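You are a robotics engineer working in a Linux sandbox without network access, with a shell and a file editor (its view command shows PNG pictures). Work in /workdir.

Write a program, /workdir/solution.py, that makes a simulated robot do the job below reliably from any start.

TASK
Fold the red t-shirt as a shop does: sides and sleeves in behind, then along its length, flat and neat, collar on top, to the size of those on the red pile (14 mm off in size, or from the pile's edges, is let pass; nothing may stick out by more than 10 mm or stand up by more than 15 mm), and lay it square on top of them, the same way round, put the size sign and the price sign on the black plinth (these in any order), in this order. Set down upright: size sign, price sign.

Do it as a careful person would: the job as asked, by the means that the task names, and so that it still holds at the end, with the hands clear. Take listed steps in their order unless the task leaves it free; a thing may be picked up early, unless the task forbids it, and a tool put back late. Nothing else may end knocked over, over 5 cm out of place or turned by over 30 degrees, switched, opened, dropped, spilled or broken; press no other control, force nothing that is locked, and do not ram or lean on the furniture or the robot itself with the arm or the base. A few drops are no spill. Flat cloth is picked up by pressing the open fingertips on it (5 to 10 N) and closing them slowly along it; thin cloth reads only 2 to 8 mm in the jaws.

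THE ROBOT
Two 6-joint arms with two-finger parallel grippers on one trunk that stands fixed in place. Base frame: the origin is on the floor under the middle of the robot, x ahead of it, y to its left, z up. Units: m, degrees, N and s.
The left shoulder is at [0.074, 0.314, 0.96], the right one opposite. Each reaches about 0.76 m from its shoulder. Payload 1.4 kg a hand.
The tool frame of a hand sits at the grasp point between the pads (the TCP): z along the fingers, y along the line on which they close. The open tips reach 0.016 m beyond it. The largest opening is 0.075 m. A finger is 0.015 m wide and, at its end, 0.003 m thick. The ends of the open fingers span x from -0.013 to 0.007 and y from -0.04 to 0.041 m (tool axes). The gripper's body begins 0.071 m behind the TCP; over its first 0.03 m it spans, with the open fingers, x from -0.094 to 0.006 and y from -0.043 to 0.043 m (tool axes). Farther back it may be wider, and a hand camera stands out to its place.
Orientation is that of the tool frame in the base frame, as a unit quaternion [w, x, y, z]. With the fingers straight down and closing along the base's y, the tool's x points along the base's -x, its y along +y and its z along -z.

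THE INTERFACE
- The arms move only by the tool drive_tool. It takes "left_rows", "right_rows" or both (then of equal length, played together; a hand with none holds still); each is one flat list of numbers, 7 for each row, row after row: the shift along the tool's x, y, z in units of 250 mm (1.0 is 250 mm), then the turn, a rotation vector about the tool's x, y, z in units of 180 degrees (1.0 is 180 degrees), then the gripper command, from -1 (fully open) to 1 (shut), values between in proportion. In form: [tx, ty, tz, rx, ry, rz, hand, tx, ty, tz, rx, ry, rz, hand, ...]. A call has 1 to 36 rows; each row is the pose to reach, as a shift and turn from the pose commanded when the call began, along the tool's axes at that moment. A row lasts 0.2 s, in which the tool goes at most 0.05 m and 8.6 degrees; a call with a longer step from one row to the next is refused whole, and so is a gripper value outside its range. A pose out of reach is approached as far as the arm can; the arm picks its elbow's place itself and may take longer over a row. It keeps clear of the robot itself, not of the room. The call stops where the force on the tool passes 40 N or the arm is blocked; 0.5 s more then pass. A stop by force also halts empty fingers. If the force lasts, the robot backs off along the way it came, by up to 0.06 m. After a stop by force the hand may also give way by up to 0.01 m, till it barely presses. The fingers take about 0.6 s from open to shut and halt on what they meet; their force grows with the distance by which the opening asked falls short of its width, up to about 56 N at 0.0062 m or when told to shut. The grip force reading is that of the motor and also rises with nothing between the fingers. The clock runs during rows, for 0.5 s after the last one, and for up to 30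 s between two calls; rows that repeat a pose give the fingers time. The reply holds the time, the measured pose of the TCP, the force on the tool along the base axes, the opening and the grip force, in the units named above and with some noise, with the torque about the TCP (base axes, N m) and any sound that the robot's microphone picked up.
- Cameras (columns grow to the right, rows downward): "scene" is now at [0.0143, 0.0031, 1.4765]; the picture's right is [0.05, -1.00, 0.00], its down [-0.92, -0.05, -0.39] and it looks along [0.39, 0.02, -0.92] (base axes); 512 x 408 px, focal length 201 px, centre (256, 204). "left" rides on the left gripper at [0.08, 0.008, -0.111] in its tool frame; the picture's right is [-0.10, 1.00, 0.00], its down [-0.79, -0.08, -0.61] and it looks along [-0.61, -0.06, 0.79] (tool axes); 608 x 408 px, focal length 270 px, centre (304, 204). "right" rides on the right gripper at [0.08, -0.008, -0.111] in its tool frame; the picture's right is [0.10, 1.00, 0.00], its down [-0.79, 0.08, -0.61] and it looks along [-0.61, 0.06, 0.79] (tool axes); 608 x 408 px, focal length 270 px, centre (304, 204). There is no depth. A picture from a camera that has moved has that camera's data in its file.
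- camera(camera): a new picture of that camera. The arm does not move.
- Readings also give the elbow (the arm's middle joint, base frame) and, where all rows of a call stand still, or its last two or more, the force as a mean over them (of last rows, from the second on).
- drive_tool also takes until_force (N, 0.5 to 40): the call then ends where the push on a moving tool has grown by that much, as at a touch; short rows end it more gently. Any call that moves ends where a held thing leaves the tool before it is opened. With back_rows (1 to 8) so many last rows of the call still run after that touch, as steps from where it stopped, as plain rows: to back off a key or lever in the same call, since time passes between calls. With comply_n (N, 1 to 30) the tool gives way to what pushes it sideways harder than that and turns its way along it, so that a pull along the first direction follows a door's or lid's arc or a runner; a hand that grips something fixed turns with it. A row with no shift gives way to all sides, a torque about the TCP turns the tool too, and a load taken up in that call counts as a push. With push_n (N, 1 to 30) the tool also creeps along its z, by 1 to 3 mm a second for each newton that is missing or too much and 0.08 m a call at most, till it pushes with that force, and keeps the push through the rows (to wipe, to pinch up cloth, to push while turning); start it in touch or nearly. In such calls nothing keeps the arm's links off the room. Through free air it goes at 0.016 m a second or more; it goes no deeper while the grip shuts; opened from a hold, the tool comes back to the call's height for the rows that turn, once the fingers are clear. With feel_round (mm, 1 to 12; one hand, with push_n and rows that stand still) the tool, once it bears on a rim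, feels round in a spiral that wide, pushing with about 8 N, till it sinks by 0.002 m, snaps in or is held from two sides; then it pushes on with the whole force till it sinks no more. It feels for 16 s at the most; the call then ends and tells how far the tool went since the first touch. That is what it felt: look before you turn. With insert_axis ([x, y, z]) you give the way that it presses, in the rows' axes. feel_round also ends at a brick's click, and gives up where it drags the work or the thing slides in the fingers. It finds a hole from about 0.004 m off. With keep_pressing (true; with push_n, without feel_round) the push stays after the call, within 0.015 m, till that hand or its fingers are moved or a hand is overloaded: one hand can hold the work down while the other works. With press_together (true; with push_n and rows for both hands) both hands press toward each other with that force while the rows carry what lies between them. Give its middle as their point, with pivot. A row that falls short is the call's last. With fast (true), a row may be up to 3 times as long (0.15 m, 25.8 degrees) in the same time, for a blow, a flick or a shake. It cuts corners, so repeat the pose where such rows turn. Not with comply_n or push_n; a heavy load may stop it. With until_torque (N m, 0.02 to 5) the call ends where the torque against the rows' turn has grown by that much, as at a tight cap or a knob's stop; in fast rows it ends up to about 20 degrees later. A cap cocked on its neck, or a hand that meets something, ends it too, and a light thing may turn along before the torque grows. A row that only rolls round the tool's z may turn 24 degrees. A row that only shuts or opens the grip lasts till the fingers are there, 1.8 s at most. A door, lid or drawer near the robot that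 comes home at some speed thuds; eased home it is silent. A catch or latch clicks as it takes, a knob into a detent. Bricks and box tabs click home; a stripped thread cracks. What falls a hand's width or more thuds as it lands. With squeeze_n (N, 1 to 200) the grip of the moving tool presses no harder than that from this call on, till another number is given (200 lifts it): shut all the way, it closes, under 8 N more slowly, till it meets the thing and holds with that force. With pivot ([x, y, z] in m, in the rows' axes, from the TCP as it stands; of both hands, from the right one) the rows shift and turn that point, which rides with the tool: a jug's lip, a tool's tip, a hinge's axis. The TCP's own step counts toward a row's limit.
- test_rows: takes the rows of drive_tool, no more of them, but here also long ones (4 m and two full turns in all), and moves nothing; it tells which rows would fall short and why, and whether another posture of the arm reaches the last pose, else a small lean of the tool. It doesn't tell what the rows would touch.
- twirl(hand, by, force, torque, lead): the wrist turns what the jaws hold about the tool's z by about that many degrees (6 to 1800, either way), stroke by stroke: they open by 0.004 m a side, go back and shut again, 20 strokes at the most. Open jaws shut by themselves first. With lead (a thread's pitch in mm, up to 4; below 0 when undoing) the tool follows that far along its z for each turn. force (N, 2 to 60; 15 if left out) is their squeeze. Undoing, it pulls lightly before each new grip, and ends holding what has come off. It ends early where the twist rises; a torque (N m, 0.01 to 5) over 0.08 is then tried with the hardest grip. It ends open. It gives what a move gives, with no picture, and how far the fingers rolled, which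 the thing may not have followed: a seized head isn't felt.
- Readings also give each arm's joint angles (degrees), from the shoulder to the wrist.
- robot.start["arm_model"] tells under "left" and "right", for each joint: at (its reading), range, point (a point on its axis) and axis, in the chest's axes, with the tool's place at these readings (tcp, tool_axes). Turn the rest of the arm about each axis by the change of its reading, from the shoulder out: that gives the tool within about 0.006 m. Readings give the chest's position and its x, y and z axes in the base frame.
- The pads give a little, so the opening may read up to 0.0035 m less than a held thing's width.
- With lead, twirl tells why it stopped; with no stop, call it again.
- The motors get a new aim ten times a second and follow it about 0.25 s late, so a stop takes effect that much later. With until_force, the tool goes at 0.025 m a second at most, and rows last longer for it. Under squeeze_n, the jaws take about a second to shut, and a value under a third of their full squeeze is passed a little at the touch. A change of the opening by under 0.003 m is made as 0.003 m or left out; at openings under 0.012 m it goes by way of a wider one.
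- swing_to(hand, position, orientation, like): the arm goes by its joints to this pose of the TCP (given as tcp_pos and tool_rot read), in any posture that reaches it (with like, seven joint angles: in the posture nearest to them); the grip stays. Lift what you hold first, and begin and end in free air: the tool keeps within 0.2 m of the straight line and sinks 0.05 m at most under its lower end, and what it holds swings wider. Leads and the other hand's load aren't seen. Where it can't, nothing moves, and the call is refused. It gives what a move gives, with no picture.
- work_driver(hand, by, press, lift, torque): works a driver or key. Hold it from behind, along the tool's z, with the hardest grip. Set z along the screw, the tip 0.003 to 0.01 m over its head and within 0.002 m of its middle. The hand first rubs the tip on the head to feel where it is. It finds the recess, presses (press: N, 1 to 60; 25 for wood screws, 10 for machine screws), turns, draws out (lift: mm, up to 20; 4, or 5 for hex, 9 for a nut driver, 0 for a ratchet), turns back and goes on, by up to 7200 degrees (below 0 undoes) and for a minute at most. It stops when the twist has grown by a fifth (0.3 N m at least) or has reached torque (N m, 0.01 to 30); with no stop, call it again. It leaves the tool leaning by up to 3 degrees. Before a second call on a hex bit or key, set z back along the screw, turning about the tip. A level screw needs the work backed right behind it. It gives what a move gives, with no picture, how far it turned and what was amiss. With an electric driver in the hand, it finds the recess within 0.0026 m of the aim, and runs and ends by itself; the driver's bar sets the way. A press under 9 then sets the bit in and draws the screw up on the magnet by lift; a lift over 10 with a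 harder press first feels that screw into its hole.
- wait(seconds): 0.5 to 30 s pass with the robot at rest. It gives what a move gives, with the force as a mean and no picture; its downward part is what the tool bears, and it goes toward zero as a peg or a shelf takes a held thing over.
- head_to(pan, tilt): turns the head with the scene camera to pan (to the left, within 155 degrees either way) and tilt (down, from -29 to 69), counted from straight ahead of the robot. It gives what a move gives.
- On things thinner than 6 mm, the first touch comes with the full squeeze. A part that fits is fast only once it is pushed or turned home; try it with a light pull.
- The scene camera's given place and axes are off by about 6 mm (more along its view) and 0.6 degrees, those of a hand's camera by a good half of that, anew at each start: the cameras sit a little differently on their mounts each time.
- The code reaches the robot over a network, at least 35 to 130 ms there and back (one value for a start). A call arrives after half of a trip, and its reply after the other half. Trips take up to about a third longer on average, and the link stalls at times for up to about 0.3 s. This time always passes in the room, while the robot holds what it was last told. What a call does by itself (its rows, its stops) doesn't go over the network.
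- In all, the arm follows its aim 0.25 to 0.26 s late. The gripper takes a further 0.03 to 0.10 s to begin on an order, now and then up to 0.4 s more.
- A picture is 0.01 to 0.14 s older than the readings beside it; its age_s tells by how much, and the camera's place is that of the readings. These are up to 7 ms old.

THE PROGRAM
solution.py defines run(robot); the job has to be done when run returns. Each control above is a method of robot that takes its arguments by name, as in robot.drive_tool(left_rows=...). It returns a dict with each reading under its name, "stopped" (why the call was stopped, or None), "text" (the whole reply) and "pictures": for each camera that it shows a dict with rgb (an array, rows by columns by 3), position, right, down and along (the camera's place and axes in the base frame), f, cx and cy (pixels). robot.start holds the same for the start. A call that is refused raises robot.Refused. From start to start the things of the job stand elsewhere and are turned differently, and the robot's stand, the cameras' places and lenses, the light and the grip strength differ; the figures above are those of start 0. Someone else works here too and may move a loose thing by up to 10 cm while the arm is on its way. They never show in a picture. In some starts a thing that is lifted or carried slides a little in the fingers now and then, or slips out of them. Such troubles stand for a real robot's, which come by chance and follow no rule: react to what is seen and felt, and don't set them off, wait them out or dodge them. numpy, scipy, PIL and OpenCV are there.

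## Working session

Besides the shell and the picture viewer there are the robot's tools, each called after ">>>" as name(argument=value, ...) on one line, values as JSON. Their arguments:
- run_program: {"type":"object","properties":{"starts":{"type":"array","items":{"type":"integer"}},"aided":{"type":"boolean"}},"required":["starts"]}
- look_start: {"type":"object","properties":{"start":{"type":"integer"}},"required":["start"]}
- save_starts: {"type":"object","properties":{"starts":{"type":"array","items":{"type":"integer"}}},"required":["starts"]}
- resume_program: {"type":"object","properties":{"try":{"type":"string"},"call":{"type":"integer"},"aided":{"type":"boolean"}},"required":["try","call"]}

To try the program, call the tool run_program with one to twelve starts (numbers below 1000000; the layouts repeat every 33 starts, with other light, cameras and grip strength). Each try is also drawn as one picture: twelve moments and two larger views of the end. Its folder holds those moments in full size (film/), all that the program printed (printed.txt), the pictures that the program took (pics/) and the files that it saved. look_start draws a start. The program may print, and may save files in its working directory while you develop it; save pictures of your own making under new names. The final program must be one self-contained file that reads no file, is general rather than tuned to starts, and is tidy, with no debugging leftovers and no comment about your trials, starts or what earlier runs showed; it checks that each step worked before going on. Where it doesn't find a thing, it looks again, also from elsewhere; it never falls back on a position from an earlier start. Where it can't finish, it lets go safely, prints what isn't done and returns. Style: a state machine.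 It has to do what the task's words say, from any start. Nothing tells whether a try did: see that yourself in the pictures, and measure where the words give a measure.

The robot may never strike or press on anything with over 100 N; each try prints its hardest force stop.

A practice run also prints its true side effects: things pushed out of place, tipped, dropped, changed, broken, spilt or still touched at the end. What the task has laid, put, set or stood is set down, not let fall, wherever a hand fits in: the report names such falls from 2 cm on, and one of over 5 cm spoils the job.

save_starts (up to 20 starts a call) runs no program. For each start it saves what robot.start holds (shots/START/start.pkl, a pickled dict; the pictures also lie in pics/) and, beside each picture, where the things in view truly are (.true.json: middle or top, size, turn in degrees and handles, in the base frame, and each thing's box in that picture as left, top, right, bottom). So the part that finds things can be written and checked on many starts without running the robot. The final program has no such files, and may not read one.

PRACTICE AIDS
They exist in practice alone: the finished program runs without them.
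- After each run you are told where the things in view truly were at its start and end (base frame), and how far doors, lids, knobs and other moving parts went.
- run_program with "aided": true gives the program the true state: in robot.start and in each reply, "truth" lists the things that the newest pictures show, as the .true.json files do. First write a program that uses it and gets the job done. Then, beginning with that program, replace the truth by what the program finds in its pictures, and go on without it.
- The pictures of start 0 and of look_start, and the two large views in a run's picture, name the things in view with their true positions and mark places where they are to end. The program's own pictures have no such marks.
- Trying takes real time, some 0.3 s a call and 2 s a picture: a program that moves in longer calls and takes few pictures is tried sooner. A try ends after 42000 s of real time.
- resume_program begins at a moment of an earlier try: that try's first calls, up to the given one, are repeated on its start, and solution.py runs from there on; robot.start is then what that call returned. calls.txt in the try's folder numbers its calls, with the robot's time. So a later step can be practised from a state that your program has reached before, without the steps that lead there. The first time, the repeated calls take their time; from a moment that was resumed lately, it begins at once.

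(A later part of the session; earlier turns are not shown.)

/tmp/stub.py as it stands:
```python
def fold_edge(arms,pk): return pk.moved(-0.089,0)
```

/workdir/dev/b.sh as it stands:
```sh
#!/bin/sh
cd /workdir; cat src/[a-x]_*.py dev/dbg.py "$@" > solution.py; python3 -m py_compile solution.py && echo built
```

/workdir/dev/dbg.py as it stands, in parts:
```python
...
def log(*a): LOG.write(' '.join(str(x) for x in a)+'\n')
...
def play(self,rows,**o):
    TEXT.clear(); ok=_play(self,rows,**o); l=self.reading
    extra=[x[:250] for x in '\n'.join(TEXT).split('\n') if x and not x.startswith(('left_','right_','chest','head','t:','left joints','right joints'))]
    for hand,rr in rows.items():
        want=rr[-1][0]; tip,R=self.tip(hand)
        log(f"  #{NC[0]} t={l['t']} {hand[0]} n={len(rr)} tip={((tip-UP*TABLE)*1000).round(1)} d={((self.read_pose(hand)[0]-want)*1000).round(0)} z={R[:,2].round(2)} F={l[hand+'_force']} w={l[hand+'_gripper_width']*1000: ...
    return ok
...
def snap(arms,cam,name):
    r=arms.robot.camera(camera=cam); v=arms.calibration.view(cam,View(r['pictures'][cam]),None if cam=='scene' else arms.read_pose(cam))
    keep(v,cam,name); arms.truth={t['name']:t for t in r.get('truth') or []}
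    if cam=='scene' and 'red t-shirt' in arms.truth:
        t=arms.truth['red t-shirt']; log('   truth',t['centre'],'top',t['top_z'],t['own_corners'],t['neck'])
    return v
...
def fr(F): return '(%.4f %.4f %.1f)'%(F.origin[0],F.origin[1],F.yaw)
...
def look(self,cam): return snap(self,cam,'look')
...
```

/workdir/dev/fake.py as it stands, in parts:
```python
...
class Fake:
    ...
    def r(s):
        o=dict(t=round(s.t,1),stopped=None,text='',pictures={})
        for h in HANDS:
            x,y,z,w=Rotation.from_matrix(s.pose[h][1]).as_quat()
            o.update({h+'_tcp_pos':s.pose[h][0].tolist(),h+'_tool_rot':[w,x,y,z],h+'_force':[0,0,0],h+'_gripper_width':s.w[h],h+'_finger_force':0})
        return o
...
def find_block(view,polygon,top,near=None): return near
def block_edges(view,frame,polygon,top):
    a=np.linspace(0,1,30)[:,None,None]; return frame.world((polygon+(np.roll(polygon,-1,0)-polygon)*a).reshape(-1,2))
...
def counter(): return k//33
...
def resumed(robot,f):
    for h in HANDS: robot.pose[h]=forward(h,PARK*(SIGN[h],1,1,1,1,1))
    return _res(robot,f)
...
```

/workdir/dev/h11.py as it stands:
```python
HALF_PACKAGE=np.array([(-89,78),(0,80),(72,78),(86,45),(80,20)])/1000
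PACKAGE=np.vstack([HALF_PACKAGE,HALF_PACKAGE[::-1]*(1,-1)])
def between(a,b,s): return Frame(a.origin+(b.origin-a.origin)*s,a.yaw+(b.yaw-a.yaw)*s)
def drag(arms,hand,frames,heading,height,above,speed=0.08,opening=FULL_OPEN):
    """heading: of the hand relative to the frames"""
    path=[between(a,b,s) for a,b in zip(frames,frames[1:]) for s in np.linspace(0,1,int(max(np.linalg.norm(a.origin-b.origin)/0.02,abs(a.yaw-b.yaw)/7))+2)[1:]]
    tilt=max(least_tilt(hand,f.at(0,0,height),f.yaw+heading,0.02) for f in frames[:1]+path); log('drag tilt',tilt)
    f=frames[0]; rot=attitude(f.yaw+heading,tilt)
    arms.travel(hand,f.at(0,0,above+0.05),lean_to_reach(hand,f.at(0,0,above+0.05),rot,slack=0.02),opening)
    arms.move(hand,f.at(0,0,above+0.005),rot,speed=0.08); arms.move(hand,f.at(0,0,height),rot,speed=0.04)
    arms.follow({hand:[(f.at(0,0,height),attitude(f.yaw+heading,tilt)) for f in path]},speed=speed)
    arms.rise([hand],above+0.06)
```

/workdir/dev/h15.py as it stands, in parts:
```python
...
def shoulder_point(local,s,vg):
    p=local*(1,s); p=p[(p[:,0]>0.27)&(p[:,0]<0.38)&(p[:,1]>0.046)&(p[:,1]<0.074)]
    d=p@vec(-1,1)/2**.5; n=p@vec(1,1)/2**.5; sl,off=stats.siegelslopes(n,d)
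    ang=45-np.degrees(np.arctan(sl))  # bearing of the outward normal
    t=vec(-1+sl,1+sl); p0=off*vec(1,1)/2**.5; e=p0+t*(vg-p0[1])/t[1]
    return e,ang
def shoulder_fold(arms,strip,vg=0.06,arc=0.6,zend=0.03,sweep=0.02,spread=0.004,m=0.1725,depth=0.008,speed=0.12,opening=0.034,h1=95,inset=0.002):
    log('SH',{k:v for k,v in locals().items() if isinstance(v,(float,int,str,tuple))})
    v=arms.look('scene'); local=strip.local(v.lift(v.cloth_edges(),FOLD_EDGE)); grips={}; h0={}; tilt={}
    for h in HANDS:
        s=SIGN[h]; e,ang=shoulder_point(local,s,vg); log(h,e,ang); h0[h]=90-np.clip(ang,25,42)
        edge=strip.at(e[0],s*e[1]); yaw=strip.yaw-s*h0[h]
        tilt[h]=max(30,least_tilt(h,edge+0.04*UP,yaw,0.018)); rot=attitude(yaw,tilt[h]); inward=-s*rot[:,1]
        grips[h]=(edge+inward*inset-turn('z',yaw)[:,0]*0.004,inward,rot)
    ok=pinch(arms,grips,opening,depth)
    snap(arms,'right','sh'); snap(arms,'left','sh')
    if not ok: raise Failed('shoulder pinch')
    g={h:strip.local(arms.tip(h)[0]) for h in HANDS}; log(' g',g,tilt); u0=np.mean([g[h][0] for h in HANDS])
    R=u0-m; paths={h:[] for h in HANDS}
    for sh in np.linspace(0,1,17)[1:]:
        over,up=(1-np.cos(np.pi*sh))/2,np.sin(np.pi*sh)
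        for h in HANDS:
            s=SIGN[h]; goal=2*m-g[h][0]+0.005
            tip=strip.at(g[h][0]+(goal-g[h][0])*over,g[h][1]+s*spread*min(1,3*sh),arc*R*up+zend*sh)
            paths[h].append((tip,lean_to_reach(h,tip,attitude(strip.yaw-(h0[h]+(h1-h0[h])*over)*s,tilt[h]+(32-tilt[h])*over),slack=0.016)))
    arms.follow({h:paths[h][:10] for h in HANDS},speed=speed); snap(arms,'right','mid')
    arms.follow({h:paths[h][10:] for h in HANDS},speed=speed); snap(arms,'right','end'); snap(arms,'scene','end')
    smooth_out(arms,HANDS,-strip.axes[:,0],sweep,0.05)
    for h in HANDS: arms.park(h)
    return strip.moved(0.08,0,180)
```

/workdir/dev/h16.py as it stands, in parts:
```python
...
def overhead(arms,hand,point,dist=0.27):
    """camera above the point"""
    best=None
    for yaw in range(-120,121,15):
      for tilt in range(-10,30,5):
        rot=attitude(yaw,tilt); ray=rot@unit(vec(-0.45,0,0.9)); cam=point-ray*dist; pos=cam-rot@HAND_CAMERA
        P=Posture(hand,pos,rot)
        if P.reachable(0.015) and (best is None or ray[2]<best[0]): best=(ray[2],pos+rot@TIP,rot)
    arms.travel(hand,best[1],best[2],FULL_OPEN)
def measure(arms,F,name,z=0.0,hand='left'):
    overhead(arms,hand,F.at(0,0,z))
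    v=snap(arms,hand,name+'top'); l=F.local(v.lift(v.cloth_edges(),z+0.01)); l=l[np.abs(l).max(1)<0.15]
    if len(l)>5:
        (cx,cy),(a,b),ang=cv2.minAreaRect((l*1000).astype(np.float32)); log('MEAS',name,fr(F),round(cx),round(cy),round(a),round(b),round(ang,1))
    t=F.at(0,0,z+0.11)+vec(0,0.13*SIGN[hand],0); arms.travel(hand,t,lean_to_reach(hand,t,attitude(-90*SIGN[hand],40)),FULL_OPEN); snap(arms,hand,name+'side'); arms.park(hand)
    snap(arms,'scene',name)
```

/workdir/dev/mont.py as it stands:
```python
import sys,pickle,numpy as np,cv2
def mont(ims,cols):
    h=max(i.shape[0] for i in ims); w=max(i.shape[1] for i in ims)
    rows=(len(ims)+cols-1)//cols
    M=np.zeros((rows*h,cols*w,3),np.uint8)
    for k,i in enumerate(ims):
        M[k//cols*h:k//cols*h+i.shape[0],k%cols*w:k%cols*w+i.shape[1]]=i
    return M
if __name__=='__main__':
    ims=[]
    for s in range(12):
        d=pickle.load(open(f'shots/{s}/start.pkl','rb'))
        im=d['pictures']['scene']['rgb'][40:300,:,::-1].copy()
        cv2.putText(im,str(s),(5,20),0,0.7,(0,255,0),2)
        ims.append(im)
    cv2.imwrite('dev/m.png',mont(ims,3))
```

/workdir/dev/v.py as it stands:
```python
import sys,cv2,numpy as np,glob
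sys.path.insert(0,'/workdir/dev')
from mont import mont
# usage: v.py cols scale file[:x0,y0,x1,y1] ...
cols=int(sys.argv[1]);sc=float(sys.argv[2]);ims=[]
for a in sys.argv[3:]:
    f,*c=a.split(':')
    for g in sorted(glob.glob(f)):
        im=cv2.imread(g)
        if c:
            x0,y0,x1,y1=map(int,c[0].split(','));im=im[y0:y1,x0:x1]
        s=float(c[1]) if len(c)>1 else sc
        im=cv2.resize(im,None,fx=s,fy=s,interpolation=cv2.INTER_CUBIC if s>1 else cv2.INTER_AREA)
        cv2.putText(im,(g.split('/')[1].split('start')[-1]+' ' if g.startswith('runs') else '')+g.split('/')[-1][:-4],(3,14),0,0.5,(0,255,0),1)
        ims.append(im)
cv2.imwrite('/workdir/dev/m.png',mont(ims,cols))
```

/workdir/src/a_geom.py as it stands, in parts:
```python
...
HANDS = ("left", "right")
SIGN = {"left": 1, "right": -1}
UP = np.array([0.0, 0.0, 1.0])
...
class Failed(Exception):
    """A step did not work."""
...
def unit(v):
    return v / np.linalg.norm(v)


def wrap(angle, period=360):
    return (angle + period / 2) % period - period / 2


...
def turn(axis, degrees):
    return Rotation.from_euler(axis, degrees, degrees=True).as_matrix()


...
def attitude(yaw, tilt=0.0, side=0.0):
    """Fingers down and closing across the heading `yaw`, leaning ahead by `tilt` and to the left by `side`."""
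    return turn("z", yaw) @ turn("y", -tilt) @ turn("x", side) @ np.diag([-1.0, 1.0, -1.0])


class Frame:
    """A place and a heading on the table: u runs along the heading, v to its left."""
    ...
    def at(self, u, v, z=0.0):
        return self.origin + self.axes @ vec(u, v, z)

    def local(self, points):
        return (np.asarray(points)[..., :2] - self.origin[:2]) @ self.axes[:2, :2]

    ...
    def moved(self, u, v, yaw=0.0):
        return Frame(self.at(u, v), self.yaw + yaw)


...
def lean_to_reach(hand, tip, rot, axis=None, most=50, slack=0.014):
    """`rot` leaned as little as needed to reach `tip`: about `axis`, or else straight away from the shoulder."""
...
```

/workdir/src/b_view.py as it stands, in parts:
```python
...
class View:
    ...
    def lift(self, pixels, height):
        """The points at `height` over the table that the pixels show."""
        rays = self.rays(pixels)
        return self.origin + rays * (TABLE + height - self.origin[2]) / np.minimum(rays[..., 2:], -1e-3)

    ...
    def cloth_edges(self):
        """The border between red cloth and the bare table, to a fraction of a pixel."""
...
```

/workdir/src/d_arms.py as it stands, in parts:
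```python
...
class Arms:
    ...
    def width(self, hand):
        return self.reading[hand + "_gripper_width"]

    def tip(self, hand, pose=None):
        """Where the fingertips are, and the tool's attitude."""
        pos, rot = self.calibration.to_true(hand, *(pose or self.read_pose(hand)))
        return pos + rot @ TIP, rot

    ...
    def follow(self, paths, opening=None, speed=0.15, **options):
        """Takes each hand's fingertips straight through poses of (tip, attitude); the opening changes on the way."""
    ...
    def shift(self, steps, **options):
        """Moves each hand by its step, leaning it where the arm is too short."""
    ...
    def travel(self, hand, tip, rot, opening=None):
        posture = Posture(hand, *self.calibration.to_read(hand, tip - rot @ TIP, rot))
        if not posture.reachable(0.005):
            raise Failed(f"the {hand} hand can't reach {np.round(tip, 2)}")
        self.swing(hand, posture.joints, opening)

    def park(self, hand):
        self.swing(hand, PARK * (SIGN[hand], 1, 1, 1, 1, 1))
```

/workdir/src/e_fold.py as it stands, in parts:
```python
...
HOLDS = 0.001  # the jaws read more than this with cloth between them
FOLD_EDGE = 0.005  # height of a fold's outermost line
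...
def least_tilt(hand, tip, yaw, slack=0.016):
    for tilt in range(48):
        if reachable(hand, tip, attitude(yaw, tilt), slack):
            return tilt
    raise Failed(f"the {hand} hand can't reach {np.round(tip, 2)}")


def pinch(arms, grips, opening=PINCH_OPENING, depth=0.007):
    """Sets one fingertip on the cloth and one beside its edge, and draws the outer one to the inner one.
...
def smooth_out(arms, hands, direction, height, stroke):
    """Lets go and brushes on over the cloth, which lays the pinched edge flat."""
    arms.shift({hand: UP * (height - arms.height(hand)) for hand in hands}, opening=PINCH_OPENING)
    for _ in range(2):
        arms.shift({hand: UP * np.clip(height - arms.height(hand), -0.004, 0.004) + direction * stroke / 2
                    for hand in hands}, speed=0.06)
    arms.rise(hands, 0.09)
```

```bash
cd /workdir; cat > dev/h17.py <<'E'
def pinch2(arms,grips,opening,depth,back=0.5):
    middles={h:e+i*(opening/2-0.004) for h,(e,i,_) in grips.items()}
    for h,(_,_,rot) in grips.items(): arms.travel(h,middles[h]+0.05*UP,rot,opening)
    arms.follow({h:[(middles[h]+0.012*UP,r)] for h,(_,_,r) in grips.items()},speed=0.08)
    arms.follow({h:[(middles[h]+0.005*UP,r),(middles[h]-depth*UP-back*(depth+0.003)*unit(r[:,2]*(1,1,0)),r)] for h,(_,_,r) in grips.items()},speed=0.03)
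    arms.play({h:[(arms.aim[h][0]+i*opening/2*min(1.2*s,1),arms.aim[h][1],opening*(1-s)) for s in (0.18,0.36,0.54,0.7,1,1)] for h,(_,i,_) in grips.items()})
    return all(arms.width(h)>HOLDS for h in grips)
def turn_over(arms,pk,vg=0.06,tilt=27,opening=0.028,depth=0.005,out=0.0,spread=0.003,lift=0.0,over=0.03,zend=0.022,sweep=0.026,stroke=0.04,speed=0.15,yaw_end=0,pull=0.27):
    """pk: the face-down package with its collar toward the robot"""
    log('TURN',{k:v for k,v in locals().items() if isinstance(v,(float,int,str,tuple))})
    v=arms.look('scene'); F=Frame(pk.origin,wrap(pk.yaw+180)); l=F.local(block_edges(v,pk,PACKAGE,0.022))
    fold=np.median(l[(l[:,0]>0.06)&(np.abs(l[:,1])<0.055),0])
    end={h:np.median(l[(l[:,0]<-0.04)&(np.abs(l[:,1]-SIGN[h]*vg)<0.008),0]) for h in HANDS}; log('fold',fold,'end',end)
    rots={h:attitude(F.yaw-90*SIGN[h],tilt) for h in HANDS}; ahead=F.axes[:,0]
    ok=pinch2(arms,{h:(F.at(end[h]-out,vg*SIGN[h]),ahead,rots[h]) for h in HANDS},opening,depth)
    snap(arms,'right','grip'); snap(arms,'left','grip')
    if not ok: raise Failed('pinch')
    g={h:F.local(arms.tip(h)[0]) for h in HANDS}; log(' g',g); u0=np.mean([g[h][0] for h in HANDS]); L=fold-u0
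    def pose(u,z,wide=1): 
        out={}
        for h in HANDS:
            t=F.at(g[h][0]+u,g[h][1]+SIGN[h]*spread*wide,z); out[h]=(t,lean_to_reach(h,t,rots[h],slack=0.016))
        return out
    back=max(F.at(u0,0)[0]-pull,0); top=L+0.01+lift
    P=[pose(-back*s+(L-0.0)*(1-np.cos(a))*0.75,top*np.sin(a),s) for s in np.linspace(0,1,7)[1:] for a in [s*np.pi/2]]
    mid=-back+0.75*L
    P+=[pose(mid+(L+over)*su,zend+(top-zend)*sz) for su,sz in ((0.15,1),(0.35,0.9),(0.55,0.7),(0.75,0.42),(0.9,0.18),(1,0))]
    arms.follow({h:[p[h] for p in P[:7]] for h in HANDS},speed=speed); snap(arms,'right','hang')
    arms.follow({h:[p[h] for p in P[7:]] for h in HANDS},speed=speed)
    snap(arms,'right','laid'); snap(arms,'scene','laid')
    arms.shift({h:ahead*0.013 for h in HANDS},opening=0.03,speed=0.02); snap(arms,'right','open')
    smooth_out(arms,HANDS,ahead,sweep,stroke)
    for h in HANDS: arms.park(h)
    return F.moved(u0+mid+L+over-0.05,0)
E
cat > dev/e17.py <<'E'
def run(robot):
    k=counter()
    arms=resumed(robot,'013_start229')
    try:
        pk=Frame((0.4563,0.0344),-3.0)
        if k==0:
            measure(arms,pk,'before')
            goal=Frame((0.43,0.03),pk.yaw+193)
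            drag(arms,'left',[pk,goal],-125-pk.yaw,0.008,0.03,0.15); arms.park('left')
        pk=find_block(arms.look('scene'),PACKAGE,0.022,Frame((0.43,0.03),180)); log('pk',fr(pk))
        if k==0: measure(arms,pk,'spun')
        pk=turn_over(arms,pk,**[dict(),dict()][k])
        measure(arms,pk,'flipped')
    except Exception as e:
        import traceback; log(traceback.format_exc())
E
sed -i 's/if P.reachable(0.015) and/if P.reachable(0.022) and np.all(np.abs(P.joints)<(135,107,163,79,70,108)) and/' dev/h16.py
dev/b.sh dev/h11.py dev/h12.py dev/h16.py dev/h17.py dev/e17.py; python3 dev/fake.py 31 34; echo 0 > dev/counter
```

```text
built
  #25 t=68.1 r n=4 tip=[360.5 -34.   -5. ] d=[-0. -0.  0.] z=[-0.    0.45 -0.89] F=[0, 0, 0] w=28.0 gf=0 wall=1   
  #26 t=69.8 l n=6 tip=[374.6  94.3  -5.2] d=[-0.  0.  0.] z=[ 0.   -0.45 -0.89] F=[0, 0, 0] w=3.0 gf=0 wall=1   
  #26 t=69.8 r n=6 tip=[374.6 -34.3  -5.1] d=[-0. -0.  0.] z=[ 0.    0.45 -0.89] F=[0, 0, 0] w=3.0 gf=0 wall=1   
  pic v09_grip_r
  pic v10_grip_l
 g {'left': array([-0.0554,  0.0643]), 'right': array([-0.0554, -0.0643])}
  #29 t=72.3 l n=10 tip=[404.4  97.3 154.4] d=[-0.  0.  0.] z=[-0.   -0.45 -0.89] F=[0, 0, 0] w=3.0 gf=0 wall=1   
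  #29 t=72.3 r n=10 tip=[404.5 -37.3 154.4] d=[-0. -0.  0.] z=[-0.    0.45 -0.89] F=[0, 0, 0] w=3.0 gf=0 wall=1   
  pic v11_hang_r
  #31 t=74.6 l n=9 tip=[552.7  97.3  22. ] d=[-0.  0.  0.] z=[-0.   -0.45 -0.89] F=[0, 0, 0] w=3.0 gf=0 wall=1   
  #31 t=74.6 r n=9 tip=[552.7 -37.3  22. ] d=[-0. -0.  0.] z=[ 0.03  0.47 -0.88] F=[0, 0, 0] w=3.0 gf=0 wall=1   
  pic v12_laid_r
  pic v13_laid_s
  #34 t=75.9 l n=4 tip=[565.7  97.3  22. ] d=[-0.  0.  0.] z=[ 0.01 -0.46 -0.89] F=[0, 0, 0] w=30.0 gf=0 wall=1   
  #34 t=75.9 r n=4 tip=[565.7 -37.3  22. ] d=[-0. -0.  0.] z=[ 0.06  0.49 -0.87] F=[0, 0, 0] w=30.0 gf=0 wall=1   
  pic v14_open_r
  #36 t=76.6 l n=1 tip=[565.7  97.3  26. ] d=[-0.  0.  0.] z=[ 0.01 -0.46 -0.89] F=[0, 0, 0] w=30.0 gf=0 wall=1   
  #36 t=76.6 r n=1 tip=[565.7 -37.3  26. ] d=[-0. -0.  0.] z=[ 0.06  0.49 -0.87] F=[0, 0, 0] w=30.0 gf=0 wall=1   
  #37 t=77.5 l n=2 tip=[585.7  97.3  26. ] d=[-0.  0.  0.] z=[ 0.07 -0.48 -0.87] F=[0, 0, 0] w=30.0 gf=0 wall=1   
  #37 t=77.5 r n=2 tip=[585.7 -37.3  26. ] d=[-0. -0.  0.] z=[ 0.12  0.51 -0.85] F=[0, 0, 0] w=30.0 gf=0 wall=1   
  #38 t=78.4 l n=2 tip=[605.7  97.3  26. ] d=[-0.  0.  0.] z=[ 0.13 -0.5  -0.85] F=[0, 0, 0] w=30.0 gf=0 wall=1   
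  #38 t=78.4 r n=2 tip=[605.7 -37.3  26. ] d=[-0. -0.  0.] z=[ 0.17  0.54 -0.82] F=[0, 0, 0] w=30.0 gf=0 wall=1   
  #39 t=79.5 l n=3 tip=[605.7  97.3  90. ] d=[-0.  0.  0.] z=[ 0.16 -0.52 -0.84] F=[0, 0, 0] w=30.0 gf=0 wall=1   
  #39 t=79.5 r n=3 tip=[605.7 -37.3  90. ] d=[-0. -0.  0.] z=[ 0.2   0.55 -0.81] F=[0, 0, 0] w=30.0 gf=0 wall=1   
  #40 t=85.6 l n=28 tip=[194.1 591.4 233.8] d=[-0.  0.  0.] z=[ 0.04  0.11 -0.99] F=[0, 0, 0] w=30.0 gf=0 wall=2   
  #41 t=91.7 r n=28 tip=[ 192.9 -578.2  232.3] d=[-0.  0.  0.] z=[ 0.05 -0.05 -1.  ] F=[0, 0, 0] w=30.0 gf=0 wall=2   
  #42 t=96.2 l n=20 tip=[464.8  67.9 110.2] d=[-0.  0.  0.] z=[ 0.06 -0.06 -1.  ] F=[0, 0, 0] w=75.0 gf=0 wall=2   
  pic v15_flippedtop_l
MEAS flipped (0.5027 0.0300 0.0) -60 103 44 175 84.8
  #44 t=98.9 l n=11 tip=[502.7 160.  110. ] d=[-0.  0.  0.] z=[-0.   -0.64 -0.77] F=[0, 0, 0] w=75.0 gf=0 wall=2   
  pic v16_flippedside_l
  #46 t=105.0 l n=28 tip=[194.1 591.4 233.8] d=[-0.  0.  0.] z=[ 0.04  0.11 -0.99] F=[0, 0, 0] w=75.0 gf=0 wall=2   
  pic v17_flipped_s
```

>>> resume_program(try="013_start229", call=93, aided=true)

```text
start 229: the program ran to its end; ended at 275 s after 47 calls; force stops 0; side effects: none; picture: runs/027_start229/film.png
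truly, at the start (base frame, m): red t-shirt middle [0.51, 0.028, 0.742], its own corners (two of the hem, then the upper outer ends) [[0.32, -0.097, 0.742], [0.335, 0.172, 0.745], [0.609, 0.232, 0.743], [0.586, -0.186, 0.743]], the middle of its top edge [0.67, 0.019, 0.742], 100% lying open; size sign middle [0.4, 0.465, 0.761], turned -28.0 degrees; black plinth top [0.365, -0.34, 0.755], turned -90.0 degrees; price sign middle [0.527, 0.283, 0.761], turned 75.0 degrees; folded red t-shirt middle [0.522, -0.304, 0.77], turned -96.0 degrees; folded red t-shirt middle [0.518, -0.306, 0.75], turned -99.0 degrees
truly, at the end (base frame, m): red t-shirt middle [0.452, 0.03, 0.753], its own corners (two of the hem, then the upper outer ends) [[0.546, 0.044, 0.766], [0.498, -0.03, 0.758], [0.393, 0.044, 0.747], [0.395, 0.015, 0.752]], the middle of its top edge [0.336, 0.051, 0.742], 35% lying open; size sign middle [0.4, 0.465, 0.761], turned -28.0 degrees; black plinth top [0.365, -0.34, 0.755], turned -90.0 degrees; price sign middle [0.527, 0.283, 0.761], turned 75.0 degrees
```

```bash
cd /workdir; r=027; grep -E "truth|MEAS|Failed| g |n=[46] |fold|pk" runs/${r}_start229/log.txt | cut -c1-170; python3 dev/v.py 3 0.8 "runs/${r}_start229/v*_[lr].png" "runs/${r}_start229/v*flipped_s.png:200,150,360,280:3"; grep -n camera runs/${r}_start229/calls.txt | tail -18 | tr '\n' ' '
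```

```text
MEAS before (0.4563 0.0344 -3.0) -1 -1 185 172 3.2
   truth [0.433, 0.036, 0.753] top 0.774 [[0.516, 0.0, 0.748], [0.508, 0.064, 0.747], [0.469, 0.028, 0.748], [0.465, 0.056, 0.75]] [0.526, 0.029, 0.742]
  #10 t=190.7 l n=4 tip=[456.5  34.6  11. ] d=[0. 0. 3.] z=[-0.01 -0.02 -1.  ] F=[-2.2, 1.2, 1.6] w=74.6 gf=0.1 wall=32   
   truth [0.427, 0.031, 0.753] top 0.776 [[0.348, 0.076, 0.75], [0.351, 0.012, 0.747], [0.393, 0.043, 0.745], [0.396, 0.015, 0.75]] [0.335, 0.05, 0.742]
pk (0.4258 0.0332 171.3)
MEAS spun (0.4258 0.0332 171.3) -5 1 171 181 90.0
   truth [0.427, 0.031, 0.753] top 0.776 [[0.348, 0.076, 0.75], [0.351, 0.012, 0.747], [0.393, 0.043, 0.745], [0.396, 0.015, 0.75]] [0.335, 0.05, 0.742]
   truth [0.427, 0.031, 0.753] top 0.776 [[0.348, 0.076, 0.75], [0.351, 0.012, 0.747], [0.393, 0.043, 0.745], [0.396, 0.015, 0.75]] [0.335, 0.05, 0.742]
fold 0.08970136554075381 end {'left': np.float64(-0.07556479978798347), 'right': np.float64(-0.07379576607858296)}
  #25 t=235.4 l n=4 tip=[370.3 103.6   3.1] d=[-0. -3.  8.] z=[-0.07 -0.47 -0.88] F=[-5.4, 4.5, 21.4] w=27.6 gf=0.0 wall=203   
  #25 t=235.4 r n=4 tip=[357.  -15.7   3.6] d=[4. 4. 8.] z=[ 0.08  0.47 -0.88] F=[-2.2, -1.7, 18.4] w=27.0 gf=0.0 wall=203   
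  #26 t=237.2 l n=6 tip=[383.7  99.7   3.1] d=[-1. -4.  8.] z=[-0.07 -0.47 -0.88] F=[-3.8, 3.7, 19.7] w=2.0 gf=36.3 wall=232   
  #26 t=237.2 r n=6 tip=[369.4 -15.5   3.8] d=[2. 7. 8.] z=[ 0.07  0.48 -0.87] F=[-5.0, -3.5, 15.3] w=1.4 gf=54.3 wall=232   
 g {'left': array([-0.0517,  0.0593]), 'right': array([-0.0483, -0.0567])}
   truth [0.453, 0.03, 0.754] top 0.799 [[0.544, 0.052, 0.771], [0.5, -0.03, 0.757], [0.393, 0.044, 0.748], [0.396, 0.015, 0.752]] [0.336, 0.051, 0.742]
  #34 t=244.1 l n=4 tip=[563.3  75.   23.2] d=[ 0. -0.  1.] z=[-0.02 -0.47 -0.88] F=[-6.5, 0.9, 0.8] w=30.4 gf=0.0 wall=314   
  #34 t=244.1 r n=4 tip=[548.5 -46.1  22.6] d=[ 0. -0.  1.] z=[ 0.07  0.45 -0.89] F=[-7.8, -3.0, 0.6] w=30.0 gf=0.1 wall=314   
MEAS flipped (0.4931 0.0229 -8.7) -46 -17 209 218 84.3
   truth [0.452, 0.03, 0.753] top 0.796 [[0.546, 0.044, 0.766], [0.498, -0.03, 0.758], [0.393, 0.044, 0.747], [0.395, 0.015, 0.752]] [0.336, 0.051, 0.742]
87:87 145.9 s camera 96:96 171.6 s camera 98:98 174.3 s camera 100:100 180.7 s camera 107:107 202.9 s camera 109:109 210.5 s camera 111:111 213.4 s camera 113:113 219.6 s camera 114:114 219.7 s camera 120:120 237.3 s camera 121:121 237.4 s camera 123:123 240.1 s camera 125:125 242.6 s camera 126:126 242.7 s camera 128:128 244.1 s camera 136:136 265.8 s camera 138:138 268.3 s camera 140:140 274.7 s camera 
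```

View /workdir/dev/m.png

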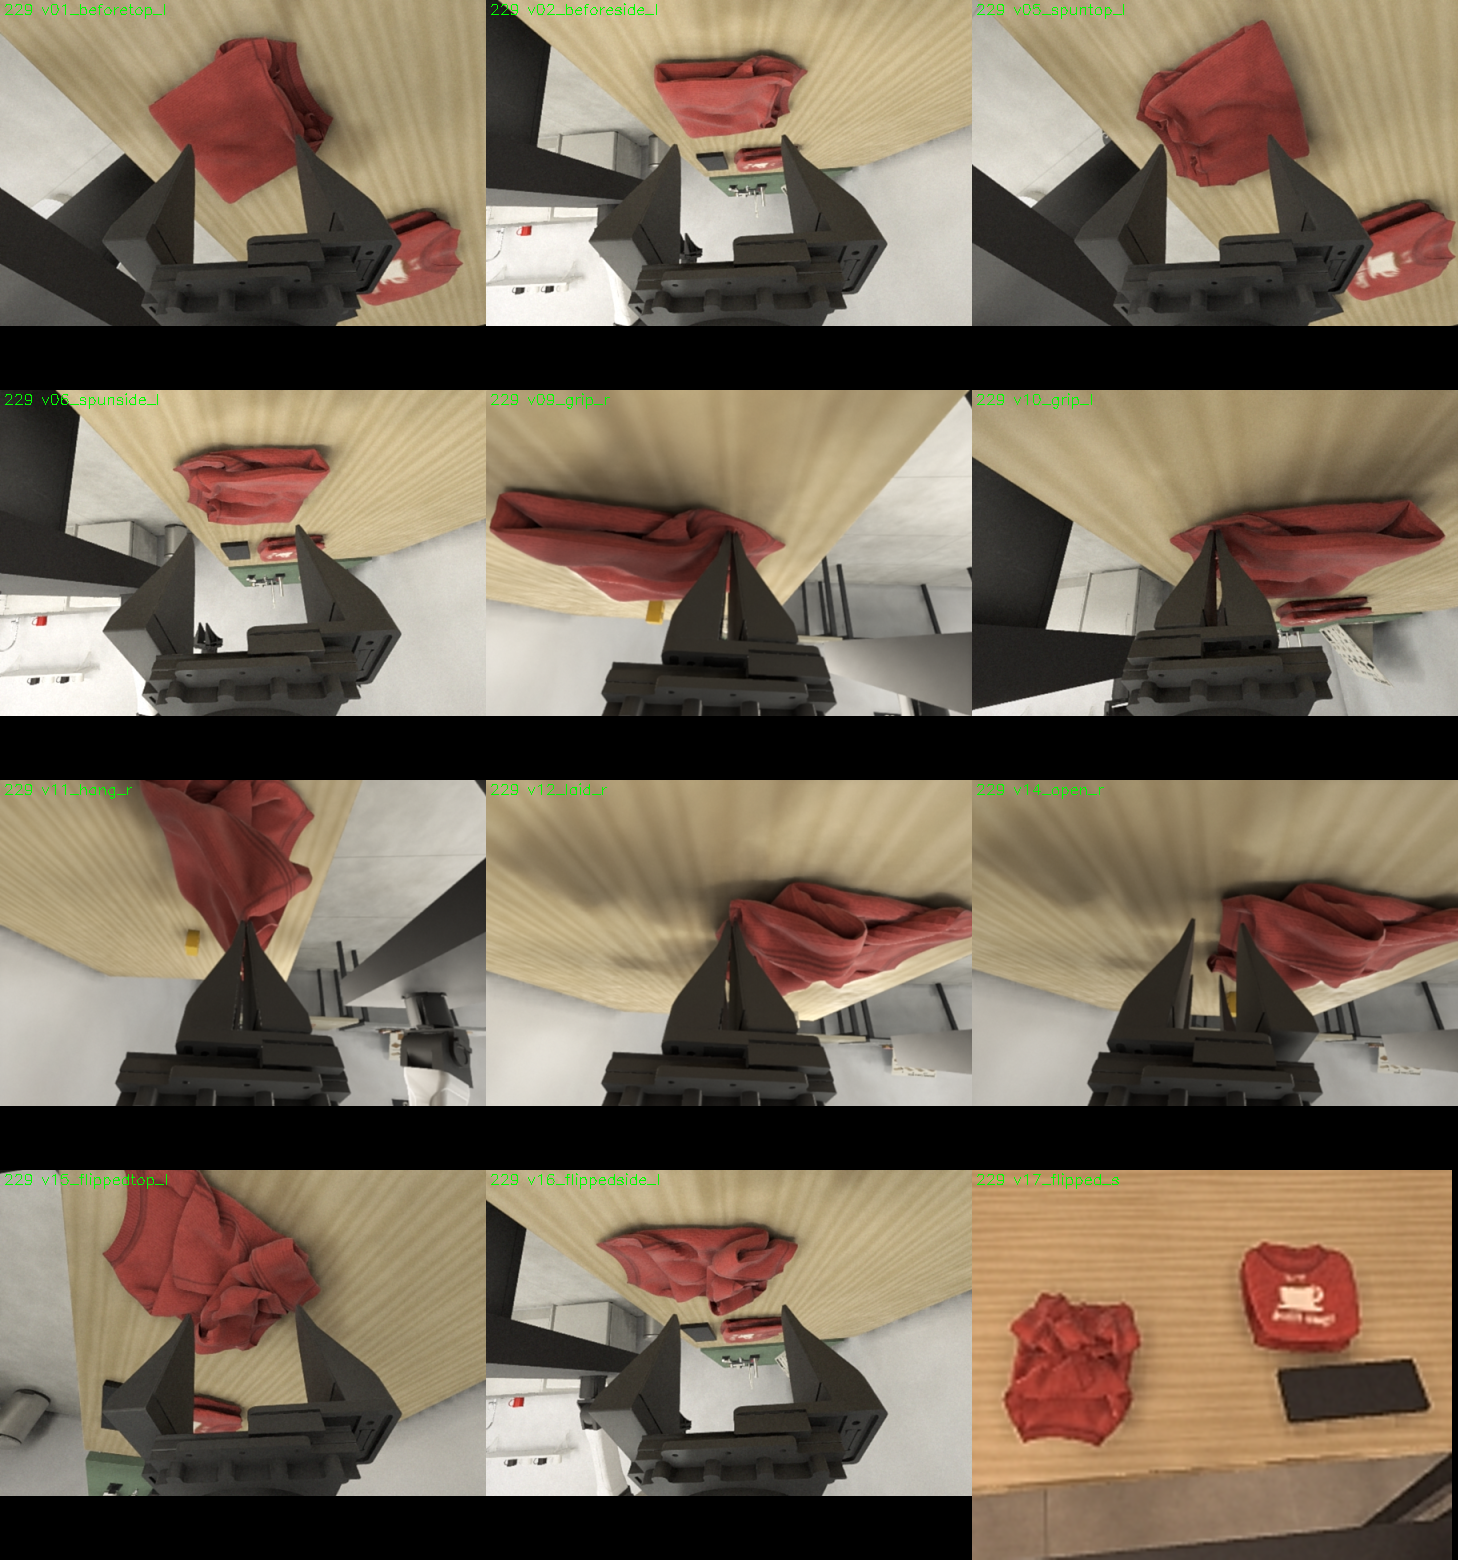

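```bash
cd /workdir; python3 - <<'E'
s=open('dev/h15.py').read()
a=s.index('def shoulder_fold')
s=s[:a]+'''def shoulder_fold(arms,strip,vg=0.06,top=0.05,zend=0.03,sweep=0.027,spread=0.004,m=0.1725,depth=0.008,speed=0.12,opening=0.034,h1=95,inset=0.002,short=0.012,stroke=0.035):
    log('SH',{k:v for k,v in locals().items() if isinstance(v,(float,int,str,tuple))})
    v=arms.look('scene'); local=strip.local(v.lift(v.cloth_edges(),FOLD_EDGE)); grips={}; h0={}; tilt={}
    for h in HANDS:
        s=SIGN[h]; e,ang=shoulder_point(local,s,vg); log(h,e,ang); h0[h]=90-np.clip(ang,25,42)
        edge=strip.at(e[0],s*e[1]); yaw=strip.yaw-s*h0[h]
        tilt[h]=max(30,least_tilt(h,edge+0.04*UP,yaw,0.018)); rot=attitude(yaw,tilt[h]); inward=-s*rot[:,1]
        grips[h]=(edge+inward*inset-turn('z',yaw)[:,0]*0.004,inward,rot)
    ok=pinch(arms,grips,opening,depth)
    snap(arms,'right','sh')
    if not ok: raise Failed('shoulder pinch')
    g={h:strip.local(arms.tip(h)[0]) for h in HANDS}; log(' g',g,tilt); u0=np.mean([g[h][0] for h in HANDS])
    R=u0-m; paths={h:[] for h in HANDS}
    for sh in np.linspace(0,1,17)[1:]:
        over=(1-np.cos(np.pi*sh))/2; z=np.interp(over,(0,0.03,0.12,0.85,1),(0,0.6*top,top,top,zend))
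        for h in HANDS:
            s=SIGN[h]; goal=2*m-g[h][0]+short
            tip=strip.at(g[h][0]+(goal-g[h][0])*over,g[h][1]+s*spread*min(1,3*sh),z)
            paths[h].append((tip,lean_to_reach(h,tip,attitude(strip.yaw-(h0[h]+(h1-h0[h])*over)*s,tilt[h]+(32-tilt[h])*over),slack=0.016)))
    for a,b in ((0,6),(6,10),(10,16)):
        arms.follow({h:paths[h][a:b] for h in HANDS},speed=speed); snap(arms,'left','at%d'%b)
    snap(arms,'scene','end')
    smooth_out(arms,HANDS,-strip.axes[:,0],sweep,stroke)
    for h in HANDS: arms.park(h)
    return strip.moved(0.08,0,180)
'''
open('dev/h15.py','w').write(s)
E
cat > dev/e15.py <<'E'
def run(robot):
    k=counter()
    arms=resumed(robot,'013_start229')
    try:
        strip=Frame((0.2726,0.0171),0.6)
        pk=shoulder_fold(arms,strip,**[dict(top=0.055),dict(top=0.055,opening=0.045,inset=0.004),dict(top=0.04,opening=0.04)][k])
        measure(arms,pk,'folded')
        if k==0: measure(arms,Frame((0.531,-0.300),-5.3),'pile',0.015,'right')
    except Exception as e:
        import traceback; log(traceback.format_exc())
E
echo 'def shoulder_point(local,s,vg): return vec(0.33,0.06),40' > /tmp/stub.py; dev/b.sh dev/h11.py dev/h12.py dev/h15.py dev/h16.py dev/e15.py /tmp/stub.py; python3 dev/fake.py 31 14;  dev/b.sh dev/h11.py dev/h12.py dev/h15.py dev/h16.py dev/e15.py; echo 0 > dev/counter
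```

```text
built
  #24 t=45.7 l n=11 tip=[352.6 147.9 110. ] d=[-0. -0.  0.] z=[-0.   -0.64 -0.77] F=[0, 0, 0] w=75.0 gf=0 wall=1   
  pic v08_foldedside_l
  #26 t=51.6 l n=27 tip=[194.1 591.4 233.8] d=[-0. -0.  0.] z=[ 0.04  0.11 -0.99] F=[0, 0, 0] w=75.0 gf=0 wall=1   
  pic v09_folded_s
  #28 t=55.1 r n=15 tip=[ 537.  -277.6  135.4] d=[ 0. -0.  0.] z=[ 0.04  0.17 -0.98] F=[0, 0, 0] w=75.0 gf=0 wall=1   
  pic v10_piletop_r
MEAS pile (0.5310 -0.3000 -5.3) -3 -25 132 237 53.2
Traceback (most recent call last):
  File "<string>", line 1009, in run
  File "<string>", line 1000, in measure
  File "<string>", line 145, in lean_to_reach
Failed: the right hand can't reach [ 0.53 -0.43  0.86]


built
```

>>> resume_program(try="021_start229", call=85, aided=true)

```text
start 229: the program ran to its end; ended at 200 s after 29 calls; force stops 0; side effects: none; picture: runs/028_start229/film.png
truly, at the start (base frame, m): red t-shirt middle [0.51, 0.028, 0.742], its own corners (two of the hem, then the upper outer ends) [[0.32, -0.097, 0.742], [0.335, 0.172, 0.745], [0.609, 0.232, 0.743], [0.586, -0.186, 0.743]], the middle of its top edge [0.67, 0.019, 0.742], 100% lying open; size sign middle [0.4, 0.465, 0.761], turned -28.0 degrees; black plinth top [0.365, -0.34, 0.755], turned -90.0 degrees; price sign middle [0.527, 0.283, 0.761], turned 75.0 degrees; folded red t-shirt middle [0.522, -0.304, 0.77], turned -96.0 degrees; folded red t-shirt middle [0.518, -0.306, 0.75], turned -99.0 degrees
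truly, at the end (base frame, m): red t-shirt middle [0.33, 0.017, 0.754], its own corners (two of the hem, then the upper outer ends) [[0.264, -0.024, 0.744], [0.267, 0.064, 0.748], [0.296, 0.027, 0.745], [0.305, 0.005, 0.747]], the middle of its top edge [0.297, 0.009, 0.785], 27% lying open; size sign middle [0.4, 0.465, 0.761], turned -28.0 degrees; black plinth top [0.365, -0.34, 0.755], turned -90.0 degrees; price sign middle [0.527, 0.283, 0.761], turned 75.0 degrees; folded red t-shirt middle [0.522, -0.304, 0.77], turned -96.0 degrees; folded red t-shirt middle [0.518, -0.306, 0.75], turned -99.0 degrees
```

>>> resume_program(try="021_start229", call=85, aided=true)

```text
start 229: the program ran to its end; ended at 179 s after 26 calls; force stops 0; side effects: none; picture: runs/029_start229/film.png
truly, at the start (base frame, m): red t-shirt middle [0.51, 0.028, 0.742], its own corners (two of the hem, then the upper outer ends) [[0.32, -0.097, 0.742], [0.335, 0.172, 0.745], [0.609, 0.232, 0.743], [0.586, -0.186, 0.743]], the middle of its top edge [0.67, 0.019, 0.742], 100% lying open; size sign middle [0.4, 0.465, 0.761], turned -28.0 degrees; black plinth top [0.365, -0.34, 0.755], turned -90.0 degrees; price sign middle [0.527, 0.283, 0.761], turned 75.0 degrees; folded red t-shirt middle [0.522, -0.304, 0.77], turned -96.0 degrees; folded red t-shirt middle [0.518, -0.306, 0.75], turned -99.0 degrees
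truly, at the end (base frame, m): red t-shirt middle [0.336, 0.018, 0.752], its own corners (two of the hem, then the upper outer ends) [[0.259, -0.024, 0.745], [0.258, 0.076, 0.746], [0.291, 0.02, 0.752], [0.311, 0.021, 0.745]], the middle of its top edge [0.262, 0.006, 0.732], 30% lying open; size sign middle [0.4, 0.465, 0.761], turned -28.0 degrees; black plinth top [0.365, -0.34, 0.755], turned -90.0 degrees; price sign middle [0.527, 0.283, 0.761], turned 75.0 degrees; folded red t-shirt middle [0.518, -0.306, 0.75], turned -99.0 degrees; folded red t-shirt middle [0.522, -0.304, 0.77], turned -96.0 degrees
```

>>> resume_program(try="021_start229", call=85, aided=true)

```text
start 229: the program ran to its end; ended at 196 s after 27 calls; force stops 0; side effects: none; picture: runs/030_start229/film.png
truly, at the start (base frame, m): red t-shirt middle [0.51, 0.028, 0.742], its own corners (two of the hem, then the upper outer ends) [[0.32, -0.097, 0.742], [0.335, 0.172, 0.745], [0.609, 0.232, 0.743], [0.586, -0.186, 0.743]], the middle of its top edge [0.67, 0.019, 0.742], 100% lying open; size sign middle [0.4, 0.465, 0.761], turned -28.0 degrees; black plinth top [0.365, -0.34, 0.755], turned -90.0 degrees; price sign middle [0.527, 0.283, 0.761], turned 75.0 degrees; folded red t-shirt middle [0.522, -0.304, 0.77], turned -96.0 degrees; folded red t-shirt middle [0.518, -0.306, 0.75], turned -99.0 degrees
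truly, at the end (base frame, m): red t-shirt middle [0.315, 0.014, 0.741], its own corners (two of the hem, then the upper outer ends) [[0.25, -0.035, 0.66], [0.254, 0.055, 0.658], [0.303, 0.004, 0.753], [0.309, 0.027, 0.745]], the middle of its top edge [0.258, 0.008, 0.728], 23% lying open; size sign middle [0.4, 0.465, 0.761], turned -28.0 degrees; black plinth top [0.365, -0.34, 0.755], turned -90.0 degrees; price sign middle [0.527, 0.283, 0.761], turned 75.0 degrees
```

```bash
cd /workdir; for r in 028 029 030; do grep -E "truth|MEAS|Failed| g |n=6 " runs/${r}_start229/log.txt | cut -c1-170; done; python3 dev/v.py 3 0.75 'runs/0[23][890]_start229/v0[3]_at*.png' 'runs/0[23][890]_start229/v04_at*.png' 'runs/0[23][890]_start229/v05_at*.png' 'runs/0[23][890]_start229/v07_fo*.png' 'runs/0[23][890]_start229/v08_fo*.png'
```

```text
   truth [0.443, 0.02, 0.747] top 0.779 [[0.263, -0.012, 0.753], [0.262, 0.061, 0.749], [0.544, 0.014, 0.753], [0.537, 0.042, 0.766]] [0.602, 0.02, 0.742]
  #7 t=155.2 l n=6 tip=[584.9  63.8   0.7] d=[11.  2.  8.] z=[ 0.38 -0.37 -0.85] F=[3.0, 6.0, 9.2] w=2.8 gf=37.9 wall=46   
  #7 t=155.2 r n=6 tip=[598.2 -22.1   1.6] d=[14. -1.  9.] z=[ 0.42  0.42 -0.8 ] F=[10.2, -1.5, 2.2] w=2.2 gf=44.5 wall=46   
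 g {'left': array([0.3128, 0.0434]), 'right': array([ 0.3252, -0.0426])} {'left': 30, 'right': 34}
   truth [0.332, 0.016, 0.754] top 0.799 [[0.264, -0.025, 0.747], [0.268, 0.065, 0.75], [0.296, 0.027, 0.745], [0.305, 0.004, 0.747]] [0.318, 0.002, 0.789]
MEAS folded (0.3526 0.0179 180.6) 15 5 182 177 84.2
   truth [0.33, 0.017, 0.754] top 0.802 [[0.264, -0.024, 0.744], [0.267, 0.064, 0.748], [0.296, 0.027, 0.745], [0.305, 0.005, 0.747]] [0.297, 0.009, 0.785]
MEAS pile (0.5310 -0.3000 -5.3) -4 -5 166 168 85.1
    raise Failed(f"the {hand} hand can't reach {np.round(tip, 2)}")
<run_path>.Failed: the right hand can't reach [ 0.53 -0.43  0.86]
   truth [0.443, 0.02, 0.747] top 0.779 [[0.263, -0.012, 0.753], [0.262, 0.061, 0.749], [0.544, 0.014, 0.753], [0.537, 0.042, 0.766]] [0.602, 0.02, 0.742]
  #10 t=158.4 l n=6 tip=[571.   61.2   0.2] d=[7. 8. 8.] z=[ 0.37 -0.35 -0.86] F=[-4.3, 11.1, 12.1] w=3.2 gf=54.2 wall=84   NOTOK
  #10 t=158.4 r n=6 tip=[592.2 -19.6   1.4] d=[18. -7.  9.] z=[ 0.43  0.41 -0.81] F=[2.3, -11.4, 5.7] w=2.6 gf=19.7 wall=84   NOTOK
 g {'left': array([0.2989, 0.041 ]), 'right': array([ 0.3192, -0.04  ])} {'left': 30, 'right': 34}
  #16 t=164.8 l n=6 tip=[323.9  63.6  26.5] d=[-6.  1. -3.] z=[-0.07 -0.53 -0.84] F=[0.8, 0.8, 1.3] w=3.2 gf=54.0 wall=163   
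  #16 t=164.8 r n=6 tip=[295.7 -31.6  34.9] d=[-14.  -5.   5.] z=[-0.11  0.52 -0.85] F=[5.3, 2.2, -2.9] w=2.6 gf=19.4 wall=163   
   truth [0.338, 0.018, 0.754] top 0.796 [[0.259, -0.021, 0.751], [0.258, 0.076, 0.748], [0.295, 0.017, 0.759], [0.311, 0.022, 0.744]] [0.281, 0.008, 0.787]
    raise Failed(f"the {hand} arm was stopped on its way")
<run_path>.Failed: the left arm was stopped on its way
   truth [0.443, 0.02, 0.747] top 0.779 [[0.263, -0.012, 0.753], [0.262, 0.061, 0.749], [0.544, 0.014, 0.753], [0.537, 0.042, 0.766]] [0.602, 0.02, 0.742]
  #7 t=155.2 l n=6 tip=[579.1  62.2   1. ] d=[10.  5.  8.] z=[ 0.37 -0.37 -0.85] F=[4.3, 6.7, 9.0] w=3.0 gf=54.5 wall=41   
  #7 t=155.2 r n=6 tip=[596.2 -21.4   1.6] d=[17. -4.  9.] z=[ 0.43  0.42 -0.8 ] F=[7.2, -4.6, 4.6] w=2.8 gf=12.8 wall=41   
 g {'left': array([0.307 , 0.0419]), 'right': array([ 0.3232, -0.0419])} {'left': 30, 'right': 34}
   truth [0.317, 0.014, 0.743] top 0.797 [[0.25, -0.035, 0.66], [0.255, 0.053, 0.661], [0.304, 0.003, 0.753], [0.309, 0.027, 0.744]] [0.314, 0.004, 0.79]
MEAS folded (0.3526 0.0179 180.6) 21 10 190 125 86.8
   truth [0.315, 0.014, 0.741] top 0.777 [[0.25, -0.035, 0.66], [0.254, 0.055, 0.658], [0.303, 0.004, 0.753], [0.309, 0.027, 0.745]] [0.258, 0.008, 0.728]
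```

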